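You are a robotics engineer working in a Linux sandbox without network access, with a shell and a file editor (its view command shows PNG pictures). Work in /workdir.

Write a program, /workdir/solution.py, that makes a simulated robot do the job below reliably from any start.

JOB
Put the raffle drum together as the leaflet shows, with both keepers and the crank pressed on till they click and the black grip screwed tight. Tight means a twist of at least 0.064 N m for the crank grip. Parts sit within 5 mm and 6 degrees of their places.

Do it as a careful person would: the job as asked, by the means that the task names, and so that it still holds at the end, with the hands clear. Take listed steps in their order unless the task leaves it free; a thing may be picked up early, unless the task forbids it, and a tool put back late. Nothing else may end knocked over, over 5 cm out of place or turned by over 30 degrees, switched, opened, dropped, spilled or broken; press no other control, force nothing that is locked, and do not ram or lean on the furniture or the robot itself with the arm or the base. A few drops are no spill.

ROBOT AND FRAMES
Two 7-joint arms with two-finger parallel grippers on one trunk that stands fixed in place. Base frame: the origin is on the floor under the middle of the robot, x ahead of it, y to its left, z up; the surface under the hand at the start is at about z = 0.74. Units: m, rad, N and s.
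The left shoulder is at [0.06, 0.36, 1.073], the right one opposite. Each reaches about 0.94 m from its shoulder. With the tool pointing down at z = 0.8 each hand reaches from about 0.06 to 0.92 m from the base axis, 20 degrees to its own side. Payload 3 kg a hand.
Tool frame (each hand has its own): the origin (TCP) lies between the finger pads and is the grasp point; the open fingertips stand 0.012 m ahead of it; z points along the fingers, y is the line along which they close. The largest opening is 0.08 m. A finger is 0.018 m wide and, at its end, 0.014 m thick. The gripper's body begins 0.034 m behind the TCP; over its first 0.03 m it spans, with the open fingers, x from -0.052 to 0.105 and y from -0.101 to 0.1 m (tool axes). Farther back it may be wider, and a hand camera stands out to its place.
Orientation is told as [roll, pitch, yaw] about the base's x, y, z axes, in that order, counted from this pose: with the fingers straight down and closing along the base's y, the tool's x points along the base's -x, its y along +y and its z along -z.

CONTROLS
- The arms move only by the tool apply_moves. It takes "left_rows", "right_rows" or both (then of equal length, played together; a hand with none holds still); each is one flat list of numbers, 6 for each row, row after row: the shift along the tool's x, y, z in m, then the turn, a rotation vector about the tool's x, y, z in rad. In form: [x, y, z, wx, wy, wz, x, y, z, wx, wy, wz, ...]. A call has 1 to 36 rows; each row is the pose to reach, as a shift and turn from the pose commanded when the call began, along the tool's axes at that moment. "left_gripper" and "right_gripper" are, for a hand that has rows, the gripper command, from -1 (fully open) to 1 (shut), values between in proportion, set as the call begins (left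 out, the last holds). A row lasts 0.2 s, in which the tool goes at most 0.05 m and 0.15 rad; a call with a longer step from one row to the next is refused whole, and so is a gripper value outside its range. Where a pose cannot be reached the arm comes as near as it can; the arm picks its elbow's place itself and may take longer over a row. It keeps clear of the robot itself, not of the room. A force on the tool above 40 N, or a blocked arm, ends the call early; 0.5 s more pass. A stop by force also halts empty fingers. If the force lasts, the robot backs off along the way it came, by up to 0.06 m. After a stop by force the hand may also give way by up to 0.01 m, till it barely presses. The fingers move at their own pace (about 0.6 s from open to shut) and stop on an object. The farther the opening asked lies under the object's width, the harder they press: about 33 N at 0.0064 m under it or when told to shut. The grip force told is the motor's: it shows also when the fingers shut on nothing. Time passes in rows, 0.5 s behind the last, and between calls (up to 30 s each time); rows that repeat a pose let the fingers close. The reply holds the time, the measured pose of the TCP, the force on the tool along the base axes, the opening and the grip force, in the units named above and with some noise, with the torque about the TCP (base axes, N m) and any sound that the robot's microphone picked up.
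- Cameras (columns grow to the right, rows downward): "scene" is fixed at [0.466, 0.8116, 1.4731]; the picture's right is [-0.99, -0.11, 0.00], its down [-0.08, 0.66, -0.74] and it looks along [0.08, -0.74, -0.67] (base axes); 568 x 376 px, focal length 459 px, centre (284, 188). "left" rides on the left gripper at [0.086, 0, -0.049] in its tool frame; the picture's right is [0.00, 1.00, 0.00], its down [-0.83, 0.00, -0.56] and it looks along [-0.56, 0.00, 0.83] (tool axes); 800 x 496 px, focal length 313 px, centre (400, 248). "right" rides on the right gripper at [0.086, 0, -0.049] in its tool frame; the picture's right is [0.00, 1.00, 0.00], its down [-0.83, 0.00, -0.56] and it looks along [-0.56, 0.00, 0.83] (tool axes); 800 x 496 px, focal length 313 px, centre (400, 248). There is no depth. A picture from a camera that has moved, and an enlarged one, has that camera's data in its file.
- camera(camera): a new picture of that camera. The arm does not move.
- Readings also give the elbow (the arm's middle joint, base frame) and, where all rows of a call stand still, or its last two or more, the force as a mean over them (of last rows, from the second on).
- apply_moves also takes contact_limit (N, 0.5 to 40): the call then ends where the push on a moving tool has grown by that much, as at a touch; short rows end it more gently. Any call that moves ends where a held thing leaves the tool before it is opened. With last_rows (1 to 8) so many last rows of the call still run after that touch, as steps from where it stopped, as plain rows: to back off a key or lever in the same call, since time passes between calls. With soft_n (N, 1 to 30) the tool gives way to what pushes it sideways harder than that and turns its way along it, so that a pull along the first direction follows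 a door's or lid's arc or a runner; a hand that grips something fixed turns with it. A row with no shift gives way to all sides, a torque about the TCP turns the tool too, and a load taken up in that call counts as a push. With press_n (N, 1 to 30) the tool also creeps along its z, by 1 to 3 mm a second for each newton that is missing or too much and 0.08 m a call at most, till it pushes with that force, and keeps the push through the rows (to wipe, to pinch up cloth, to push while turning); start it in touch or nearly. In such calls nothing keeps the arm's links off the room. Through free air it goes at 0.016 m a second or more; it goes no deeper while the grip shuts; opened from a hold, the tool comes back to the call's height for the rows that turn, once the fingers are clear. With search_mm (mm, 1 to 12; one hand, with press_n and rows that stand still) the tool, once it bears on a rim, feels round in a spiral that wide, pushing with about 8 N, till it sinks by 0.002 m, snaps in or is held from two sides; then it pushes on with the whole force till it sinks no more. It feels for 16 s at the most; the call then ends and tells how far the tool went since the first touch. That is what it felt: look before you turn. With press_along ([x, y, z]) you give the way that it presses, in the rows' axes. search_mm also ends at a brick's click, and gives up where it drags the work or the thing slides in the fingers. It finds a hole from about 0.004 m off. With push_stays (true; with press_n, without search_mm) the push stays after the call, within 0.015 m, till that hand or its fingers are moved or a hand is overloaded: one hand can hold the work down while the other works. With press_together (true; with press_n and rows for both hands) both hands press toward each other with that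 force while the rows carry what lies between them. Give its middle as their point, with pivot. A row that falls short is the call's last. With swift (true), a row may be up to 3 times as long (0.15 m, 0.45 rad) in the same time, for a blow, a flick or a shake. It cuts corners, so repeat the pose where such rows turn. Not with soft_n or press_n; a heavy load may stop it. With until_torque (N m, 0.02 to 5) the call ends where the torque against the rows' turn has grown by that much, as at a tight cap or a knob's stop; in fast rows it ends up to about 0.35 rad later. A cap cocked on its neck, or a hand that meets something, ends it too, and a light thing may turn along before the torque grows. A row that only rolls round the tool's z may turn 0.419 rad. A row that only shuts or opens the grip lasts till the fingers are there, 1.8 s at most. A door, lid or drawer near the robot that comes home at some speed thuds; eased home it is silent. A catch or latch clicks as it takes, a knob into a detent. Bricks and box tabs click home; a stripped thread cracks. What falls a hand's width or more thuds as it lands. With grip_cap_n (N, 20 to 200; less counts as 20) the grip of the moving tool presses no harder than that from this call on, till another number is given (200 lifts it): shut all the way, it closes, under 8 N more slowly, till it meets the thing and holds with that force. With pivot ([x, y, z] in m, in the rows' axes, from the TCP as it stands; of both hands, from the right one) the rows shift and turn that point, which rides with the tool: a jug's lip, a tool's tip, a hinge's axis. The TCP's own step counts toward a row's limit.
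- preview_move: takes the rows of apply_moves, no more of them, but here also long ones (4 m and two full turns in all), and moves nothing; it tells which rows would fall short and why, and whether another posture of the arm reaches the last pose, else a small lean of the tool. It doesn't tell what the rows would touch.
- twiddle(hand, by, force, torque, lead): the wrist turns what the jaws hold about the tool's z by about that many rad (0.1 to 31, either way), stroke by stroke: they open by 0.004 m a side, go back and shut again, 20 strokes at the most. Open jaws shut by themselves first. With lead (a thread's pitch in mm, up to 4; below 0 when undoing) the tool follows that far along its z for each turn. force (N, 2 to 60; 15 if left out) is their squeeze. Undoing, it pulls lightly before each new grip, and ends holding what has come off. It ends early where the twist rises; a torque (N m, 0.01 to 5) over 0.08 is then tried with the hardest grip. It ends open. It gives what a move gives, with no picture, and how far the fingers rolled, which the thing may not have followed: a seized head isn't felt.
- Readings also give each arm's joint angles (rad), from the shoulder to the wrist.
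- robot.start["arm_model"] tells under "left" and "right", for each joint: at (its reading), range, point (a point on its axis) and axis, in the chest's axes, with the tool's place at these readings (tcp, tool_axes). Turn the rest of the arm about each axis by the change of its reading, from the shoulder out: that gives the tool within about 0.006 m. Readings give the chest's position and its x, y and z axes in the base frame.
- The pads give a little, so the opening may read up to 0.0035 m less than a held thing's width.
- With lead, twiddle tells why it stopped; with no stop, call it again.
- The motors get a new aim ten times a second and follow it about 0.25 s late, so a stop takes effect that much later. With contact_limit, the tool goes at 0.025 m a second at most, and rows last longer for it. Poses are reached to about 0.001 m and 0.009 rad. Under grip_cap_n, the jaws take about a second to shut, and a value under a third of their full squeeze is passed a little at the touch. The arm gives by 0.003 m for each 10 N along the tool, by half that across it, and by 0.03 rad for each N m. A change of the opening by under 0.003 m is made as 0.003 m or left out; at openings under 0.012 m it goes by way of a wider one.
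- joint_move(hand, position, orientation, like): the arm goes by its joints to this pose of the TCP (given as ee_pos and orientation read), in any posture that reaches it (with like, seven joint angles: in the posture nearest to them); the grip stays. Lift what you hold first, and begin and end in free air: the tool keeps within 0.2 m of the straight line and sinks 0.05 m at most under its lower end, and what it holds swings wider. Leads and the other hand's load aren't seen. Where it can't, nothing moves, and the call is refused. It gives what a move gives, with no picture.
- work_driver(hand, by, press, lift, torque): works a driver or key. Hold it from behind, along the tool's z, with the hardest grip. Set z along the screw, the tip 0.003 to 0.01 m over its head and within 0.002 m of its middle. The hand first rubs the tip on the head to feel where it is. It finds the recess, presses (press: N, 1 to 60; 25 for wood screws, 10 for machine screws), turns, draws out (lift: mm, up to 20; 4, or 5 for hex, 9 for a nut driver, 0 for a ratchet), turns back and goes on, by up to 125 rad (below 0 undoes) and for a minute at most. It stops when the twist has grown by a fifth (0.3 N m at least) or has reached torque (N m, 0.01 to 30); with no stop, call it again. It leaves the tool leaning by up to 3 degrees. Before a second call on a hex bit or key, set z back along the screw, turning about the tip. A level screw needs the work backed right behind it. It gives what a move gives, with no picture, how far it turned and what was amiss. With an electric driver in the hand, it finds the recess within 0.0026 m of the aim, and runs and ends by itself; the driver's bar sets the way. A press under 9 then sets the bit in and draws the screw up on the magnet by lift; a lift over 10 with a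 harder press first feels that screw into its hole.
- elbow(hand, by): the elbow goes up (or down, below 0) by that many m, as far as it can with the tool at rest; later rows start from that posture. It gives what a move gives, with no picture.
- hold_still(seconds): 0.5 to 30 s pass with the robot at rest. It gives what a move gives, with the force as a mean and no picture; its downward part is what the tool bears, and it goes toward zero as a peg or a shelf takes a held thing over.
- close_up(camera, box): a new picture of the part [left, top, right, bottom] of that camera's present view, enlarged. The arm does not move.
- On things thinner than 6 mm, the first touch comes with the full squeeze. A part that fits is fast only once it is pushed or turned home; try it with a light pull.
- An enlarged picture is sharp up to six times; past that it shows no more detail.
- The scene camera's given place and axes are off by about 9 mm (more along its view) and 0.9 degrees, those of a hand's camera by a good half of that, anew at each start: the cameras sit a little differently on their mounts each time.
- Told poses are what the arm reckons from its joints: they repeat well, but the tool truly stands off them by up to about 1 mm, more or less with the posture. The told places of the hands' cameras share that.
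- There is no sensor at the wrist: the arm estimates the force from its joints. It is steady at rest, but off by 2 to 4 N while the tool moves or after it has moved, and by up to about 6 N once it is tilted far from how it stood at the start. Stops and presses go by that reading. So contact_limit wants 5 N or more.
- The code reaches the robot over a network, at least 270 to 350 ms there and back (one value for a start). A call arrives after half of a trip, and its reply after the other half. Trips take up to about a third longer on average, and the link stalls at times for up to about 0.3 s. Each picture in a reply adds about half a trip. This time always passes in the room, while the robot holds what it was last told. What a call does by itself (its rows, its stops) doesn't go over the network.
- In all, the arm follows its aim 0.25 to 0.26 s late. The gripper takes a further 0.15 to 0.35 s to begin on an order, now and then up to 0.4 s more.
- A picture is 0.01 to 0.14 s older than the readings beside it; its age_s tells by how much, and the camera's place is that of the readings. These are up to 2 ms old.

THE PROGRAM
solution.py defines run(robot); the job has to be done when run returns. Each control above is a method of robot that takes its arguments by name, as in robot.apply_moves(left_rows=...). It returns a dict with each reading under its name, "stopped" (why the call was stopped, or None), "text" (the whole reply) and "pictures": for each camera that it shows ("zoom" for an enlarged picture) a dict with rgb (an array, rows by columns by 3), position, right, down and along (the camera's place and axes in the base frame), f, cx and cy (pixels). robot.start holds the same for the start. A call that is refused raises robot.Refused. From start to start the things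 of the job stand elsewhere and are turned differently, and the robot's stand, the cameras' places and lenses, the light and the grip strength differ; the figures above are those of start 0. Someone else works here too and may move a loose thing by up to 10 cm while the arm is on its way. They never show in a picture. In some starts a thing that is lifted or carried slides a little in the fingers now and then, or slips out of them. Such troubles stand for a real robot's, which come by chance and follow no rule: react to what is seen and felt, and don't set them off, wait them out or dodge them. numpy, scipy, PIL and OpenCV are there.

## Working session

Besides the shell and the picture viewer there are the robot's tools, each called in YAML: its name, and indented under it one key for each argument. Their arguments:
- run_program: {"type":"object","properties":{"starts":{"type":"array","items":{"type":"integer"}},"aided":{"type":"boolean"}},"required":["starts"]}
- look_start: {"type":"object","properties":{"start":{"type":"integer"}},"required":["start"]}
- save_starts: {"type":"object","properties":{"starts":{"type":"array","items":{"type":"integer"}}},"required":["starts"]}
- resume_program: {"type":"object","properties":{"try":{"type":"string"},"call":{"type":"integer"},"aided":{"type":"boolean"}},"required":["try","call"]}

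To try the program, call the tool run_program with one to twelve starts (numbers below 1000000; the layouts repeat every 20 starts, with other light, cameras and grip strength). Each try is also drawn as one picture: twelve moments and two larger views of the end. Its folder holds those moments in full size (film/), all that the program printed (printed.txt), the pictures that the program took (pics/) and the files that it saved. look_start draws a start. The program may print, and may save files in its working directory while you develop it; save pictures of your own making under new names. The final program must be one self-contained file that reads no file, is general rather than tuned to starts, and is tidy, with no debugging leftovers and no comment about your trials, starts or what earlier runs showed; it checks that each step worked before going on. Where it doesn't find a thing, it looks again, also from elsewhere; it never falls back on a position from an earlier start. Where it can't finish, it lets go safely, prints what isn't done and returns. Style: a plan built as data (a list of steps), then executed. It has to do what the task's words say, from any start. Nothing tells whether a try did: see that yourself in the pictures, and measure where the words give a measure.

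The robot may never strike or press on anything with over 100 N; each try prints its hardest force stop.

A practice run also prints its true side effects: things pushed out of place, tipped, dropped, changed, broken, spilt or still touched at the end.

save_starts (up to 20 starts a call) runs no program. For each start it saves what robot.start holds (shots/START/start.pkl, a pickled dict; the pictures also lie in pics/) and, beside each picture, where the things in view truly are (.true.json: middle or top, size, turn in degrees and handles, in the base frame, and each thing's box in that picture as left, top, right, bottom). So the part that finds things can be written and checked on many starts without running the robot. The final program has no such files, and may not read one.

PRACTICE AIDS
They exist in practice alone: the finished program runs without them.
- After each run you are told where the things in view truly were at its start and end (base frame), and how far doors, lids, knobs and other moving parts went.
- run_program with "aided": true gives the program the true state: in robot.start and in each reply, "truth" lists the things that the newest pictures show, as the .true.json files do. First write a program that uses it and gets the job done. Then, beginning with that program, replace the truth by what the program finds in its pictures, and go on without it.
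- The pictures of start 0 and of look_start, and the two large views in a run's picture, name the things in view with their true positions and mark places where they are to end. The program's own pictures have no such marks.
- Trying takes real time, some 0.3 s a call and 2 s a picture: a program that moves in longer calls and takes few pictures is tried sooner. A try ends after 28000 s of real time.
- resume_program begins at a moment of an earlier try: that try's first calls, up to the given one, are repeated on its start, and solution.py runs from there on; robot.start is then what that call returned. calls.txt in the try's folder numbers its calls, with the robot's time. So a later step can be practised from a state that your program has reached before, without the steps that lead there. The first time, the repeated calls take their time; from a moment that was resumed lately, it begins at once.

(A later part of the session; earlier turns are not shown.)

```bash
cd /workdir; cat dev/m7_sight.py dev/m9_main.py dev/z_dev.py
```

```text
# ---------------------------------------------------------------- keeping track of things

SEEN, SEEN_IN_HAND = 0.5, 0.62
SITE = box((-125, 160), (-75, 75), (0, 200)).corners


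def look(bench, arm, points=None, zoom=4):
    """A view from the arm's camera, if points are given an enlarged one of these."""
    view, other = View(arm.picture(points, zoom), arm.fix), bench.other(arm)
    hands = gripper(view.tool, arm.width + 2.6 * MM * bool(arm.load))[1:] + gripper(other.T, other.width)
    view.scene = {thing: thing.body for thing in bench.placed()} | dict(enumerate(hands))
    return view


def sight(thing, views):
    """Fits a thing to the views: where it should be and, if it isn't plainly there, round about."""
    solid, own, T = thing.kind.solid, [view.onto(thing) for view in views], thing.T

    def settle(start, reach=5 * MM):
        if thing.joint:
            return fit(solid, start, own, thing.joint.play, reach=reach)
        if thing.parent:
            return fit(solid, start, own, (0.5, 0.5, 0.5, 0.7, 0.7, 0.7), thing.parent.T, reach)
        return fit_lying(solid, start, own, reach)

    first, about = [T], [pose((x, y, 0)) @ T for x, y in itertools.product((0, -0.008, 0.008), repeat=2)]
    if thing.joint:
        first = [thing.parent.T @ thing.seat]
    if thing.joint is FORKS:
        first = [first[0] @ spin(X, twist(inv(first[0]) @ T)[3] + a * DEG) for a in (0, -10, 10, -22, 22)]
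    if thing.joint is SQUARE:
        about += [T @ spin(Z, a * DEG) for a in (-10, 10, -20, 20)]
    return best_fit(map(settle, first), map(settle, [T]), (settle(start, 10 * MM) for start in about))


def locate(thing, views):
    """Corrects the place of a thing and of what it is mounted on; tells whether it is there."""
    if thing.joint:
        locate(thing.parent, views)
    found = sight(thing, views)
    if seen(found):
        thing.T = found.T
    return seen(found)


def seen(found):
    return found.score > SEEN and found.share > 0.12


def in_sight(thing, view):
    return Matches(view.onto(thing), *thing.body, 1).share > 0.2


def aim_at_guide(joint, host, seat, views):
    """Corrects the host's place by the very hole or pin that the part has to meet."""
    slack = (1, 1, 0.01, 0.01, 0.01, 1 if joint is SLOT else 0.01)
    found = fit(joint.guide, host.T @ seat, [view.onto(host) for view in views], slack, reach=2 * MM)
    if found.score > 0.65:
        host.T = found.T @ inv(seat)


def sight_load(part, view):
    """Fits a part to a view from the hand that holds it; it may have slid, swung or rolled in the fingers."""
    solid, axis, own, tool = part.kind.solid, part.kind.axis, [view.onto(part)], view.tool
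    slack, rolls = ((3, 1, 3, 0.5, 6, 3), [pose()]) if axis is None else (
        (3, 1, 3, 8, 8, 8), [spin(axis, roll * DEG) for roll in (0, -16, 16)])
    held = fit(solid, tool @ part.place, own, (1, 1, 0.03, 0.3, 0.1, 2), tool, 2.5 * MM)
    if held.score > 0.7 and abs((inv(tool) @ held.T @ inv(part.place))[0, 3]) < 0.5 * MM:
        return held

    def slid(shifts, tilts):
        for (x, z), tilt, roll in itertools.product(shifts, tilts, rolls):
            start = tool @ pose((x * MM, 0, z * MM), Y * tilt * DEG) @ part.place @ roll
            yield fit(solid, start, own, slack, tool, 5 * MM)

    return best_fit([fit(solid, held.T, own, slack, tool, 1.5 * MM), *slid([(0, 0)], [0])],
                    slid([(0, 0), (0, 6), (-5, 0), (5, 0)], (0, -8, 8, -20, 20)),
                    slid(itertools.product((-12, 12, -20, 20, -28, 28), (-3, 4)), (0, -12, 12)),
                    slid([(0, 0), (0, 6)], [*range(-90, -29, 10), *range(30, 91, 10)]))


def find_roll(bench, views):
    """Decides which of the mounted drum's six sides is up: by the crank once that is on, else by the hatch."""
    drum, crank, grip = map(bench.the, (DRUMS, CRANKS, GRIPS))
    ways = [drum.T @ spin(X, k * 60 * DEG) for k in range(6)]
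    if crank.joint:
        views = [view.onto(crank).onto(grip) for view in views]
        marks = [evidence(CRANK, fit(CRANK, T @ crank.seat, views, SQUARE.play).T, views) for T in ways]
    else:
        marks = [evidence(HATCH, T, [view.onto(drum) for view in views]) for T in ways]
    if max(marks) > max(marks[0], 0) + 25:
        drum.T = ways[np.argmax(marks)]


def on_a_seat(bench, kind, views):
    """The pose of a part of that kind that has dropped onto one of its free seats, or None."""
    joint = JOINT_OF.get(kind)
    seats = [host.T @ seat for host, seat in bench.free_seats(joint) if host.joint or host.kind is BASES] if joint else []
    found = max((fit(kind.solid, S @ pose(height * MM * Z), views, (1, 1, 4, 3, 3, 3), reach=5 * MM)
                 for S in seats for height in np.arange(0, joint.depth, 5)), default=None)
    return found.T if found and found.score > 0.7 and found.share > 0.3 else None


def take_stock(bench, views, site_views):
    """Checks that all things are where they were and searches for those that aren't.

    Returns the parts that need a closer look, each with its likeliest pose."""
    sign, rest = bench.the(SIGNS), bench.the(RESTS)
    missing, doubtful = [], []
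    for thing in bench.things:
        if thing.parent not in bench.arms and (thing is not rest or sign.joint):
            found = thing.place is not None and sight(thing, site_views if thing.joint else views)
            if found and seen(found):
                thing.T = found.T
            elif not found or found.share > 0.3:
                missing.append(thing)
            if thing.joint is FORKS:
                find_roll(bench, site_views)
    for thing in missing:
        views, site_views = ([view.onto(thing) for view in some] for some in (views, site_views))
        if thing.kind.grasps and not thing.joint:
            thing.lay(None)
    for thing in missing:
        taken = [other.body for other in bench.placed() if other not in (thing, rest)]
        T, sure = on_a_seat(bench, thing.kind, site_views) if site_views else None, True
        if T is None:
            T, sure = search(thing.kind, views, taken)
            sure = not thing.kind.grasps or sure and not bench.top
        if T is not None and not sure:
            doubtful.append((thing, T))
        if T is not None and not thing.joint:
            thing.place = T
            if thing is sign and rest.place is None:
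                rest.place = T @ inv(SIGNS.rests[0])
            for view in views:
                view.scene |= {new: new.body for new in (thing, rest) if new.place is not None}
    return doubtful


# ---------------------------------------------------------------- the plan

@dataclass(eq=False)
class Step:
    text: str
    skill: object
    arguments: tuple = ()


PLAN = [
    Step("find the parts", Job.survey),
    Step("move parts that would be shut in away from the base", Job.clear_site),
    Step("stand both posts in the base", Job.mount, (MORTISE,)),
    Step("set the sign in its slot", Job.mount, (SLOT,)),
    Step("lay the drum in the forks", Job.mount, (FORKS,)),
    Step("press both keepers on till they click", Job.mount, (FORK_TOP,)),
    Step("see which side of the drum the hatch is on", Job.find_hatch),
    Step("press the crank on till it clicks", Job.mount, (SQUARE,)),
    Step("start the grip on the crank's stud", Job.mount, (STUD,)),
    Step("screw the grip tight", Job.tighten),
    Step("let the crank hang down", Job.turn_crank, (HANGING,)),
    Step("check the drum with the hands clear", Job.inspect),
]
TRIES = 5


def run(robot):
    """Works through the plan. After a setback it looks round afresh and goes on with what isn't done."""
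    job, setbacks, reached = Job(robot), [], 0
    while all(setbacks.count(step) < TRIES for step in PLAN):
        try:
            for number, step in enumerate(PLAN):
                reached = max(reached, number)
                step.skill(job, *step.arguments)
            print("The raffle drum is put together.")
            return
        except (Setback, robot.Refused) as setback:
            print(f"Setback while trying to {step.text}: {setback}.")
            setbacks.append(step)
    for clear_up in (job.empty_hands, job.empty_hands, *(partial(job.park, arm) for arm in job.bench.arms)):
        try:
            clear_up()
        except (Setback, robot.Refused) as setback:
            print(f"Setback while letting go: {setback}.")
    print("Not done: " + "; ".join(step.text for step in PLAN[reached:]) + ".")


# ======== dev logging ========
import pickle, time, traceback, sys, builtins
np.set_printoptions(precision=2, suppress=True, linewidth=200)
_f = open('log.txt', 'a'); _depth = [0]; _J = []; _views = []; _rec = []
def log(*a):
    c = _J[0].bench.arms[0].readings['clock'] if _J else 0
    builtins.print('%6.1f' % c, ' ' * _depth[0], *a, file=_f, flush=True)
def print(*a): log('PRINT', *a); builtins.print(*a)
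def _d(A, B): return '[%s | %s]' % tuple(' '.join('%.1f' % x for x in v) for v in np.split(twist(inv(A) @ B) / np.repeat([MM, DEG], 3), 2))
def _n(x):
    if isinstance(x, Thing): return x.kind.name
    if isinstance(x, Arm): return x.name
    if isinstance(x, Joint): return x.part.name
    if isinstance(x, Move): return '%s g%s c%.1f at%s' % (x.arm.name, [k.grasps.index(x.grasp) for k in KIT if x.grasp in k.grasps][:1], x.cost, x.T[:3, 3].round(3).tolist())
    if isinstance(x, list): return '[%d]' % len(x) if len(x) > 3 or not all(isinstance(y, Thing) for y in x) else str([_n(y) for y in x])
    return str(x)[:60]
def _trace(cls, name):
    f = getattr(cls, name)
    def g(self, *a, **k):
        log(name.upper(), *map(_n, a)); _depth[0] += 1
        try: return f(self, *a, **k)
        finally: _depth[0] -= 1
    setattr(cls, name, g)
    for s in PLAN:
        if s.skill is f: s.skill = g
for _x in 'survey bring take pick hand_over put set_down seat press_home steady make_room mount turn_crank tighten inspect'.split(): _trace(Job, _x)
_init = Job.__init__
def _i(self, robot): _init(self, robot); _J[:] = [self]
Job.__init__ = _i
_call = Arm.call
def _c(self, control, **k):
    def ctl(**k):
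        try: r = control(**k)
        except self.robot.Refused as e: log('refused', e); raise
        self.readings.update(r)
        extra = [l for l in r['text'].split('\n') if not l.startswith(('left_', 'right_', 'chest', 'clock', 'stopped')) and 'joints allow' not in l and 'stops so far' not in l]
        tag = 'swing' if 'like' in k else 'twiddle' if 'by' in k else 'jaws' if self.name + '_gripper' in k else 'touch' if 'contact_limit' in k else 'line'
        far = gap(self.aim, self.T)[0] > 0.002 or 'like' in k and np.abs(self.q - k['like']).max() > 0.15
        if tag != 'swing' or extra or r['stopped'] or far:
            log('.', self.name[0], tag, _d(self.aim, self.T), 'F', self.reading('ft_force').tolist(), 'w%.1f' % (self.width * 1000), (r['stopped'] or '')[:70], extra or '', 'POSTURE %s %s' % (self.q, np.array(k['like'])) if 'like' in k and far else '')
        return r
    return _call(self, ctl, **k)
Arm.call = _c
_cal = Arm.calibrate
def _k(self):
    r = _cal(self); log('cal', self.name, r and _d(np.eye(4), self.fix)); return r
Arm.calibrate = _k
_SOL = {id(v): k for k, v in list(globals().items()) if isinstance(v, Solid)}
def _state():
    b = _J[0].bench
    ix = lambda p: None if p is None else p.name if isinstance(p, Arm) else b.things.index(p)
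    return [(t.place, ix(t.parent), t.joint and t.joint.part.name, t.seat) for t in b.things]
_look = look; _pic = Arm.picture; _last = []
def _p(self, *a, **k): _last[:] = [_pic(self, *a, **k)]; return _last[0]
Arm.picture = _p
def look(bench, arm, points=None, **k):
    v = _look(bench, arm, points, **k); v.id = len(_views); p = {k: x for k, x in _last[0].items() if k != 'rgb'}
    _views.append(dict(pic=p, sum=int(np.asarray(_last[0]['rgb'], np.int64).sum()), fix=v.fix, arm=arm.name, state=_state(), tools=[a.T for a in bench.arms],
                       scene=[(bench.things.index(k) if isinstance(k, Thing) else None, _SOL[id(s)], T) for k, (s, T) in v.scene.items()]))
    return v
_sight = sight
def sight(thing, views, *a):
    f = _sight(thing, views, *a); _rec.append(('sight', _J[0].bench.things.index(thing), [v.id for v in views], _state(), f.T, f.score))
    log('sight', thing.kind.name, [v.id for v in views], '%.2f/%.2f' % (f.score, f.share), _d(thing.T, f.T), 'seat' + _d(thing.parent.T @ thing.seat, f.T) if thing.joint else ''); return f
_fit = fit; _best = [0]
def fit(*a, **k):
    f = _fit(*a, **k); _best.append(f.score); return f
_ll = sight_load
def sight_load(p, view):
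    before = p.place; _best[:] = []; st = _state(); f = _ll(p, view); P = inv(view.tool) @ f.T
    log('load', p.kind.name, view.id, '%.2f %.2f' % (_best[0], f.score), _d(np.eye(4), P @ inv(before)), 'vs grasp', _d(np.eye(4), P @ p.parent.grasp.G), 'SLID%d' % len(_best) if len(_best) > 1 else '')
    _rec.append(('load', _J[0].bench.things.index(p), [view.id], st, P, f.score))
    return f
_oas = on_a_seat
def on_a_seat(bench, kind, views):
    _best[:] = [0]; f = _oas(bench, kind, views); log('on_a_seat', kind.name, '%.2f' % max(_best), f is not None); return f
_fr = find_roll; _ev = evidence; _evs = []
def evidence(*a, **k): _evs.append(_ev(*a, **k)); return _evs[-1]
def find_roll(bench, views):
    _evs[:] = []; _fr(bench, views); log('roll', np.round(_evs).tolist())
TRIES = 4
_search = search
def search(kind, *a, **k):
    f = _search(kind, *a, **k); log('search', kind.name, f[0] is not None and f[0][:3, 3].round(3).tolist(), f[1]); return f
_examine = examine
def examine(kind, T, views):
    f = _examine(kind, T, views); log('examine', kind.name, [v.id for v in views], f is not None and (f[:3, 3].round(3).tolist(), f[2, :3].round(2).tolist()))
    if f is not None: _rec.append(('examine', KIT.index(kind), [v.id for v in views], _state(), f, 1))
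    return f
_h = Job.height
def _hh(self, *a): r = _h(self, *a); log('height %.1f' % (r * 1000)); return r
Job.height = _hh
_run = run
def run(robot):
    t0 = time.time()
    try: _run(robot)
    except Exception: log(traceback.format_exc()); builtins.print(traceback.format_exc()[-700:])
    finally:
        pickle.dump((_views, _rec, _J[0].bench.top and _J[0].bench.top.__dict__, _state(), {k: v for k, v in _J[0].bench.arms[0].readings.items() if k != 'pictures'}), open('rec.pkl', 'wb'))
        log('END real %.0f cpu %.0f views %d' % (time.time() - t0, time.process_time(), len(_views)))
```

```bash
cd /workdir; cat dev/m8_job.py
```

```text
# ---------------------------------------------------------------- doing the job

KIT = [LEAFLETS, BASES, DRUMS, POSTS, POSTS, SIGNS, RESTS, CRANKS, GRIPS, KEEPERS, KEEPERS]
# Rounds of lookouts for the left hand (x, y, z, pitch and yaw in degrees); the right hand mirrors them.
LOOKOUTS = [[(0.36, 0.22, 1.15, 0, 0), (0.6, 0.22, 1.14, 25, 0)],
            [(0.45, 0.05, 1.1, 25, 0), (0.74, 0.28, 1.14, 10, -80)]]
HANGING, RAISED = 0.0, np.pi
TOUCH = 7
FIRM_PUSH = 34
TIGHT = 0.15


def outline(thing):
    return apply(thing.T, thing.kind.solid.corners)


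def assembly(base):
    """The big parts as they will stand on a base with that pose."""
    return [(joint.part.solid, base @ seat) for joint in (MORTISE, SLOT, FORKS) for seat in joint.seats]


class Job:
    """The skills. Each raises a Setback where a check fails, and does nothing where its work is done already."""

    def __init__(self, robot):
        readings = dict(robot.start)
        self.bench = Bench([Arm(robot, name, readings) for name in ("left", "right")], KIT)
        self.planner = Planner(self.bench)
        self.hatch_is_known = self.grip_is_tight = False

    # ---- getting about

    def let_go(self, arm):
        """Backs out the way the hand came in, keeping hold only of a part that it carries."""
        if arm.grasp and not arm.load:
            grasp, arm.grasp = arm.grasp, None
            arm.jaws(grasp.opening)
        if arm.way_out is not None:
            (entry, way), arm.way_out = arm.way_out, None
            arm.follow([pose(way * max((entry - arm.aim[:3, 3]) @ way, 0)) @ arm.aim], 12 * MM)

    def travel(self, arm, q):
        self.let_go(arm)
        if np.abs(q - arm.q).max() > 0.02:
            for posture in self.planner.way(arm, q):
                arm.swing(posture)

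    def park(self, *arms):
        for arm in arms or self.bench.arms:
            self.let_go(arm)
        for arm in arms or self.bench.arms:
            q = self.planner.waiting(arm)
            if np.abs(q - arm.q).max() > 0.2:
                self.travel(arm, q)

    # ---- looking

    def look_round(self, lookouts, points=None, whole=True):
        """Views from the lookouts: of all that is in sight, and enlarged ones of the points."""
        views, enlarged = [], []
        self.park()
        for arm in self.bench.arms:
            for x, y, z, pitch, yaw in lookouts * (arm.load is None):
                T = pose((x, y * arm.side, z), Z * yaw * DEG * arm.side) @ spin(Y, pitch * DEG) @ DOWN
                self.travel(arm, arm.kin.easiest(T))
                if arm.fix is not None or arm.calibrate():
                    views += [look(self.bench, arm)] if whole else []
                    enlarged += [] if points is None else [look(self.bench, arm, points, zoom=6)]
            self.park(arm)
        return views, enlarged

    def survey(self):
        """Finds all things afresh, from more lookouts where it has to. Returns enlarged views of the base."""
        bench, base, views, site_views = self.bench, self.bench.the(BASES), [], []
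        for lookouts in LOOKOUTS:
            more = self.look_round(lookouts, None if base.place is None else apply(base.T, SITE))
            views, site_views = views + more[0], site_views + more[1]
            if any(arm.fix is None for arm in bench.arms):
                continue
            for part, T in take_stock(bench, views, site_views):
                around = [apply(T, part.kind.solid.corners) + 0.025 * way for way in (X, Y, Z, -X, -Y, -Z)]
                _, close = self.look_round(lookouts, np.vstack(around), whole=False)
                T = examine(part.kind, T, [view.onto(part) for view in close])
                if T is not None or not part.joint:
                    part.lay(T)
            if bench.placed() == bench.things:
                break
        for kind in (LEAFLETS, BASES):
            if bench.the(kind).place is None:
                raise Setback(f"can't find the {kind.name}")
        if not bench.top:
            for view in views:
                view.scene |= {thing: thing.body for thing in bench.placed()}
            bench.top = TableTop(views, [thing.body for thing in bench.placed() if thing.kind is not LEAFLETS])
        self.hatch_is_known = bool(bench.mounted(DRUMS))
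        return site_views

    def must_see(self, thing, views):
        if not locate(thing, views):
            if thing in self.bench.lying():
                thing.lay(None)
            if thing.parent in self.bench.arms:
                self.set_down(thing.parent)
            raise Setback(f"the {thing.kind.name} isn't where it was")

    def watch(self, arm, *points):
        """A view of the arm's load and the points, by which the load's place in the fingers is corrected."""
        part = arm.load
        for subject in (np.vstack([outline(part), *points]), None):
            view = look(self.bench, arm, subject)
            found = sight_load(part, view)
            if found.score > SEEN_IN_HAND:
                break
        else:
            self.set_down(arm)
        part.place = inv(view.tool) @ found.T
        view.scene[part] = part.body
        if np.any(np.greater(gap(arm.grasp.G, inv(part.place)), (4 * MM, 5 * DEG))):
            arm.grasp = replace(arm.grasp, G=inv(part.place))
            raise Slide(f"the {part.kind.name} keeps sliding in the fingers")
        return view

    # ---- handling parts

    def close_in(self, thing, move):
        """Brings the open fingers to their place on a thing, by sight. Returns the tool's pose for that."""
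        bench, arm, grasp = self.bench, move.arm, move.grasp
        self.let_go(arm)
        arm.jaws(grasp.opening)
        self.travel(arm, move.back)
        twin, views = inv(thing.T) @ move.T, []
        for near in (False, True):
            view = look(bench, arm, outline(thing))
            if in_sight(thing, view):
                views.append(view)
                self.must_see(thing, views[-1:])
                self.must_see(thing, views)
            tool = thing.T @ twin @ grasp.G
            if not near:
                arm.follow([tool @ BACK])
                arm.way_out = arm.aim[:3, 3], -tool[:3, 2]
            if arm.follow([tool], 5 * MM, TOUCH + 2):
                raise Setback(f"the fingers met something on the way to the {thing.kind.name}")
        arm.grasp = grasp
        return tool

    def take(self, thing, move):
        """Grips a thing; returns its place in the fingers."""
        arm, tool = move.arm, self.close_in(thing, move)
        arm.jaws(0)
        if abs(arm.width - move.grasp.width) > 3.5 * MM:
            raise Setback(f"the fingers didn't close squarely on the {thing.kind.name}")
        return pose((inv(arm.T) @ tool)[:3, 3] * (1, 0, 1)) @ inv(move.grasp.G)

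    def pick(self, part, move):
        arm, lift = move.arm, self.planner.way_off(part.kind, part.T)
        self.park(self.bench.other(arm))
        part.place = self.take(part, move)
        part.parent, arm.load, arm.way_out = arm, part, (arm.aim[:3, 3] + lift, unit(lift))
        self.let_go(arm)

    def hand_over(self, part, move):
        giver, taker = move.detail.arm, move.arm
        self.park(taker)
        self.travel(giver, move.detail.at)
        self.watch(giver)
        giver.follow([move.detail.T @ inv(part.place)])
        part.T = move.T
        part.place = self.take(part, move)
        part.parent, taker.load, giver.load, taker.way_out = taker, part, None, None
        giver.way_out = (giver.aim @ BACK)[:3, 3], -giver.aim[:3, 2]
        self.park(giver)

    def put(self, part, move):
        arm = move.arm
        self.park(self.bench.other(arm))
        self.travel(arm, move.lifted)
        self.watch(arm)
        tool = move.T @ inv(part.place)
        arm.follow([pose(part.kind.lift * Z) @ tool])
        arm.way_out = arm.aim[:3, 3], Z
        if arm.follow([pose(5 * MM * Z) @ tool], 5 * MM, TOUCH):
            raise Setback(f"something lies where the {part.kind.name} was to be put")
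        arm.follow([pose(-0.5 * MM * Z) @ tool], 1 * MM, TOUCH)
        part.lay(move.T)
        self.release(arm)

    def set_down(self, arm):
        """Lowers a part that is held amiss till it touches the table, and lets go of it."""
        part, move = arm.load, needed(self.planner.landing(arm), f"put the {arm.load.kind.name} down")
        self.park(self.bench.other(arm))
        self.travel(arm, move.lifted)
        arm.follow([pose((TABLE + 13 * MM - arm.aim[2, 3]) * Z) @ arm.aim], 3 * MM, TOUCH)
        part.lay(None)
        self.release(arm)
        raise Setback(f"the {part.kind.name} was held amiss and has been put down")

    def release(self, arm):
        arm.load, arm.way_out = None, ((arm.aim @ BACK)[:3, 3], -arm.aim[:3, 2])
        self.let_go(arm)

    def seat(self, part, move):
        """Lines a part up with its seat by sight, slides it on and fastens it."""
        bench, arm, (joint, host, seat) = self.bench, move.arm, move.detail
        twin, depth = inv(host.T @ seat) @ move.T, joint.depth * MM
        self.park(bench.other(arm))
        self.travel(arm, move.lifted)
        if joint.steadied:
            self.steady(bench.other(arm), joint)

        def tool_at(height, offset=(0, 0)):
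            return host.T @ seat @ pose((*offset, height)) @ twin @ inv(part.place)

        views, clicks = [], arm.clicks
        for height in (depth + 8 * MM, depth + 3 * MM):
            views.append(self.watch(arm, apply(host.T @ seat, part.kind.solid.corners)))
            self.must_see(host, views)
            if joint.guide:
                aim_at_guide(joint, host, seat, views)
            arm.way_out = arm.way_out or (arm.aim[:3, 3], move.T[:3, 2])
            arm.follow([tool_at(self.height(part, host, seat))])
            if arm.follow([tool_at(height)], 5 * MM, TOUCH):
                raise Setback(f"the {part.kind.name} met something on the way to its place")
        lag = pose(turn=(inv(arm.T) @ arm.aim)[:3, :3])
        for offset in feeling(joint, apply(inv(host.T @ seat), views[-1].camera[:3, 3])):
            arm.follow([tool_at(depth + 3 * MM, offset) @ lag])
            arm.follow([tool_at(-3 * MM, offset) @ lag], 1.5 * MM, TOUCH - 1)
            if self.height(part, host, seat) < joint.short * MM or arm.clicks > clicks:
                break
            arm.follow([tool_at(depth + 3 * MM, offset) @ lag])
        else:
            raise Setback(f"the {part.kind.name} doesn't go in")
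        if joint.fastening == "click":
            self.press_home(arm, -move.T[:3, 2], clicks)
        if joint.fastening == "thread":
            arm.follow(rolling(arm.aim @ pose(2 * MM * Z), FIRST_TURN))
            self.grip_is_tight = False
        part.parent, part.place, part.joint, part.seat = host, seat, joint, seat
        self.release(arm)
        self.must_see(part, [look(bench, arm, outline(part))])

    def height(self, part, host, seat):
        return (inv(host.T @ seat) @ part.T)[2, 3]

    def press_home(self, arm, way, clicks_before):
        for _ in range(20):
            if arm.clicks == clicks_before and arm.resistance(way) < FIRM_PUSH:
                arm.follow([pose(1.5 * MM * way) @ arm.aim])
        arm.follow([pose(way * ((arm.T - arm.aim)[:3, 3] @ way)) @ arm.aim], 3 * MM)
        if arm.clicks == clicks_before:
            raise Setback("no click was heard")

    def bring(self, part, joint=None, zone=(), slides=6):
        """Takes a part to a seat of the joint, or else to a free spot outside the zone."""
        for move in needed(self.planner.route(part, joint, zone), f"move the {part.kind.name}"):
            try:
                getattr(self, move.action)(part, move)
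            except Slide:
                if not slides:
                    raise
                return self.bring(part, joint, zone, slides - 1)
            except Setback:
                self.bench.mishaps[move.arm, move.grasp] += 1
                raise

    def steady(self, arm, joint):
        if arm.grasp in (POST_HOLDS if joint is SQUARE else DRUM_HOLDS):
            return
        move = needed(self.planner.hold(arm, joint, self.planner.obstacles()), "steady the drum")
        if joint is SQUARE:
            self.take(move.detail, move)
            return
        self.close_in(move.detail, move)
        if not arm.follow([pose(-0.022 * Z) @ arm.aim], 1.5 * MM, TOUCH - 1):
            raise Setback("the fingertips don't feel the drum")
        arm.follow([pose(-4 * MM * Z) @ arm.aim], 2 * MM)
        self.must_see(move.detail, [look(self.bench, arm, outline(move.detail))])

    # ---- making room

    def put_aside(self, parts, zone=()):
        for part in parts:
            if self.planner.route(part, keep_out=zone):
                self.bring(part, zone=zone)

    def empty_hands(self, but=None):
        """Puts down all that is held but parts of one kind; tells whether there was anything."""
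        arms = [arm for arm in self.bench.arms if arm.load and arm.load.kind is not but]
        for arm in arms:
            self.put_aside([arm.load])
            if arm.load:
                self.set_down(arm)
        return bool(arms)

    def clear_site(self):
        if not self.bench.mounted():
            zone = assembly(self.bench.the(BASES).T)
            self.put_aside([part for part in self.planner.in_the_way(zone) if part.kind is not POSTS], zone)

    def make_room(self, joint):
        """Leads the base by a post to where both hands can get at the joint."""
        bench, planner = self.bench, self.planner
        movable = [part for part in bench.lying() if part.kind is not SIGNS]
        while True:
            path = needed(planner.base_path(joint, movable), f"get at the place of the {joint.part.name}")
            zone = [(BASE, T) for T in path[1:]] + assembly(path[-1])
            in_the_way = [part for part in planner.in_the_way(zone) if part in movable]
            stuck = [part for part in in_the_way if not planner.route(part, keep_out=zone)]
            if not stuck:
                break
            movable = [part for part in movable if part not in stuck]
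        self.put_aside(in_the_way, zone)
        move = needed(planner.drag(path), "move the base")
        arm, base, (post, path) = move.arm, bench.the(BASES), move.detail
        self.park(bench.other(arm))
        self.take(post, move)
        hold = inv(base.T) @ pose(0.5 * MM * Z) @ arm.aim
        try:
            if arm.follow([T @ hold for T in path], 5 * MM, 20):
                raise Setback("the base met something")
        finally:
            moved = arm.T @ inv(hold)
            base.T = pose((*moved[:2, 3], base.T[2, 3]), Z * heading(moved[:, 0]))
            self.release(arm)
        self.survey()

    # ---- the steps of the plan

    def mount(self, joint):
        bench = self.bench
        while bench.free_seats(joint):
            if not bench.spare(joint.part):
                raise Setback(f"can't find the {joint.part.name}")
            self.empty_hands(but=joint.part)
            for _ in range(5):
                if self.planner.ready(joint):
                    break
                if not self.empty_hands():
                    self.make_room(joint)
            if joint is STUD:
                self.turn_crank(RAISED, 12 * DEG)
            self.bring(needed(self.planner.part_for(joint), f"bring the {joint.part.name} to its place"), joint)

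    def find_hatch(self):
        if not self.hatch_is_known:
            self.survey()

    def crank_short_of(self, goal):
        """The angle by which the crank has yet to turn."""
        up = (inv(self.bench.the(BASES).T) @ self.bench.the(CRANKS).T)[:3, 1]
        return wrap(goal - np.arctan2(-up[1], up[2]))

    def turn_crank(self, goal, tolerance=3 * DEG):
        bench, planner = self.bench, self.planner
        drum, crank = bench.the(DRUMS), bench.the(CRANKS)
        angle_to_go = partial(self.crank_short_of, goal)
        if abs(angle_to_go()) < tolerance:
            return
        self.empty_hands()
        fixed = planner.obstacles(crank, *bench.mounted(GRIPS), *bench.lying())
        move = needed(cheapest(planner.turning(arm, crank.T, angle_to_go(), fixed) for arm in bench.arms),
                      "turn the crank")
        sweep = [body for T in rolling(crank.T @ move.grasp.G, -move.detail)
                 for back in (pose(), BACK) for body in gripper(T @ back, move.grasp.opening)]
        self.put_aside([part for part in bench.lying() if Obstacles().with_bodies(sweep).gap_to([part.body]) < 0.01],
                       sweep)
        self.take(crank, move)
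        self.park(bench.other(move.arm))
        angle = move.detail + wrap(angle_to_go() - move.detail)
        move.arm.follow(rolling(move.arm.aim, -angle))
        drum.place = drum.place @ spin(X, angle)

    def tighten(self):
        if self.grip_is_tight:
            return
        bench, planner = self.bench, self.planner
        self.turn_crank(RAISED, 30 * DEG)
        grip = bench.the(GRIPS)
        move = needed(cheapest(planner.seating(arm, GRIPS.grasps[0], STUD, grip.T, planner.obstacles(grip))
                               for arm in bench.arms), "get at the grip")
        arm = move.arm
        self.steady(bench.other(arm), STUD)
        self.take(grip, move)

        def comes_tight(by):
            reply = arm.call(arm.robot.twiddle, hand=arm.name, by=by, force=20, torque=TIGHT, lead=1)
            arm.aim = arm.T
            return "twist" in (reply["stopped"] or "")

        for _ in range(3):
            self.grip_is_tight = comes_tight(25) and comes_tight(2)
            if self.grip_is_tight:
                return
            arm.jaws(0)
            arm.follow([arm.aim @ pose(3 * MM * Z)], 1 * MM, TOUCH)
        raise Setback("the grip doesn't come tight")

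    def inspect(self):
        """Looks the whole drum over, with the hands clear of it."""
        views = self.survey()
        for part in (thing for thing in self.bench.things if thing.kind in JOINT_OF):
            if not (part.joint and locate(part, views)):
                raise Setback(f"the {part.kind.name} isn't in its place")
            off = twist(inv(part.seat) @ part.place)
            if np.linalg.norm(off[:3]) > 4 * MM or np.linalg.norm(off[3:]) > 5 * DEG:
                raise Setback(f"the {part.kind.name} sits askew")


def needed(plan, purpose):
    if not plan:
        raise Setback(f"found no way to {purpose}")
    return plan


def feeling(joint, eye):
    """The offsets at which a part is tried on its seat. Sight is least sure along the line to the eye."""
    grid = np.array(list(itertools.product(range(-5, 6), repeat=2))) * joint.catch * 1.5 * MM
    return grid[np.argsort(np.linalg.norm(grid @ turns(2, heading(eye))[:2, :2] * (1, 1.5), axis=1))[:29]]
```

```bash
cd /workdir; cat /tmp/drop.txt | cut -c1-220 | tail -50; cat dev/lg.sh dev/t_off.py dev/jb.sh
```

```text
201 FAIL P| P| *sign[-43, -58, 29]* make !no get at the place of the sign! make !no get at the place of the sign! make !no get at the place of the sign! 19s
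200 ok *post[-2, -14, 32]* P| P| S| D| K| K| C| G| 42s
202 ok P| *post[-102, 49, 32]* P| S| D| K| K| put:c C| G| 41s
203 ok P| P| *sign[-15, -147, 3]* S| D| K| K| C| G| 47s
204 FAIL P| P| S| D| K| *keeper[51, 94, 9]* make make make make make !no bring the keeper to its place! make make make make make !no bring the keeper to its place! make make make make make !no bring the keeper to its pla
205 ok P| P| S| D| *keeper[-93, 183, 18]* put:k K| K| make put:c C| G| 49s
206 ok P| P| S| D| *keeper[-100, 57, 44]* K| K| make C| put:g G| 55s
207 ok *post[-161, 57, 6]* P| P| make S| D| K| K| make C| put:g G| 71s
208 ok P| P| S| D| K| K| make make C| *grip[158, 3, 20]* put:g G| 44s
209 ok P| P| S| D| K| *keeper[-192, -50, 8]* K| make C| G| 54s
210 ok P| P| *sign[-27, -46, 29]* S| D| K| K| C| put:g G| 84s
211 ok put:c P| *post[220, 34, 6]* P| S| D| K| K| C| G| 56s
213 ok put:k P| *post[60, 56, 32]* P| S| D| put:k K| K| C| put:g G| 36s
212 ok put:k *post[104, 17, 32]* P| P| S| D| K| K| C| put:g G| 69s
214 ok *post[-13, -144, 6]* P| P| S| D| K| K| make C| G| 44s
215 rough P| P| S| D| K| K| make *crank[-86, 279, 9]* put:c C| G| !the left arm has no clear way! 85s
216 FAIL P| P| S| D| K| K| make C| *grip[58, 29, 38]* make !no get at the place of the grip! make !no get at the place of the grip! make !no get at the place of the grip! 66s
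217 FAIL P| P| S| D| K| *keeper[-166, -90, 18]* make make make make make !no bring the keeper to its place! make make make make make !no bring the keeper to its place! make make make make make !no bring the keeper to its
218 FAIL P| P| S| D| *keeper[-71, 98, 18]* K| make make make make make !no bring the keeper to its place! make make make make make !no bring the keeper to its place! make make make make make !no bring the keeper to its p
219 ok P| *post[115, 122, 6]* pick:p(3) P| S| D| K| K| C| put:g G| 42s
220 ok P| P| S| D| K| K| *crank[129, -125, 9]* put:c C| G| 38s
222 ok P| P| S| *drum[236, 57, 55]* D| K| K| put:c C| G| 43s
221 ok P| P| *sign[-24, -60, 29]* S| D| K| K| put:c C| put:g G| 61s
223 FAIL P| P| *sign[73, -68, 29]* make !no get at the place of the sign! make !no get at the place of the sign! make !no get at the place of the sign! 13s
224 ok P| P| S| D| K| K| make make *crank[240, -154, 9]* put:c C| G| 41s
225 ok P| P| S| D| K| K| make *crank[-99, -103, 9]* make hand:c(3) C| G| 56s
226 ok P| P| S| D| K| K| make C| *grip[193, -99, 20]* G| 44s
227 ok P| P| make S| *drum[174, 110, 55]* D| K| K| make C| put:g G| 82s
228 FAIL P| P| S| D| K| *keeper[-144, 114, 9]* make make make make make !no bring the keeper to its place! make make make make make !no bring the keeper to its place! make make make make make !no bring the keeper to its 
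229 FAIL P| P| S| D| *keeper[-110, 9, 44]* K| make !no get at the place of the keeper! make !no get at the place of the keeper! make !no get at the place of the keeper! 21s
230 ok P| P| S| D| *keeper[-226, -65, 8]* K| K| C| put:g G| 29s
231 ok put:c P| *post[100, 27, 32]* P| S| D| K| K| C| G| 18s
232 FAIL put:k P| P| S| D| *keeper[-116, -48, 35]* K| make !no get at the place of the keeper! make !no get at the place of the keeper! make !no get at the place of the keeper! 18s
233 ok put:k *post[-27, 68, 32]* P| P| S| D| put:k K| K| C| put:g G| 24s
234 ok P| P| S| *drum[76, 128, 55]* D| K| K| make C| G| 23s
235 rough P| P| S| D| K| *keeper[226, -172, 8]* K| make put:c C| G| !the left arm has no clear way! 35s
236 ok P| P| S| D| *keeper[14, -111, 8]* K| make make K| C| G| 38s
238 ok P| P| S| D| K| *keeper[-152, 29, 8]* K| C| G| 27s
#!/bin/bash
# lg.sh run t0 t1 : compact log between two times
awk -v a=$2 -v b=$3 '$1+0>=a && $1+0<=b' /workdir/runs/$1/log.txt | grep -v "MOUNT\| line \[[^]]*\] F [^w]*w[0-9.]* *$\| jaws \[[^]]*\] F [^w]*w[3-9][0-9].[0-9] *$" | sed 's/  */ /g; s/-0\.0/0/g; s/\b0\.0\b/0/g; s/a contact[^[]*/STOP/' | cut -c1-${W:-150}
# offline Bench from a dev run's record: b,P,R=bench_at('026_start45', view id or None for the end)
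import sys; _a=sys.argv; sys.argv=['x']
exec(open('/workdir/dev/t_plan.py').read())
exec(open('/workdir/dev/rec.py').read().split("if __name__")[0].split('\n',2)[2]); sys.argv=_a
def bench_at(name,n=None):
    R=Rec(name); s=int(name.split('start')[1]); st=load(f'/workdir/shots/{s%20}/start.pkl'); arms=[FA(None,k,st) for k in ('left','right')]
    b=Bench(arms,K); b.top=TableTop.__new__(TableTop); b.top.__dict__=R.top
    for a in arms: a.put(a.parked)
    for t,(p,par,j,seat) in zip(b.things,R.end if n is None else R.views[n]['state']):
        t.place=p; t.parent=None if par is None else arms[par=='right'] if isinstance(par,str) else b.things[par]
        if j: t.joint=JOINT_OF[t.kind]; t.seat=min(t.joint.seats,key=lambda S:gap(S,seat)[0])
        if isinstance(par,str):
            g=min(t.kind.grasps,key=lambda g:np.dot(gap(g.G,inv(p)),(30,1))); t.parent.load=t; t.parent.grasp=g if gap(g.G,inv(p))[0]<4*MM and gap(g.G,inv(p))[1]<5*DEG else replace(g,G=inv(p)); t.parent.put(t.parent.q,g.width)
    return b,Planner(b),R
#!/bin/bash
# dev/jb.sh mode seeds...
export OMP_NUM_THREADS=1 OPENBLAS_NUM_THREADS=1; cd /workdir; m=$1; shift
echo "$@" | xargs -n 1 -P 2 timeout 400 python3 dev/t_job.py $m 2>&1
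```

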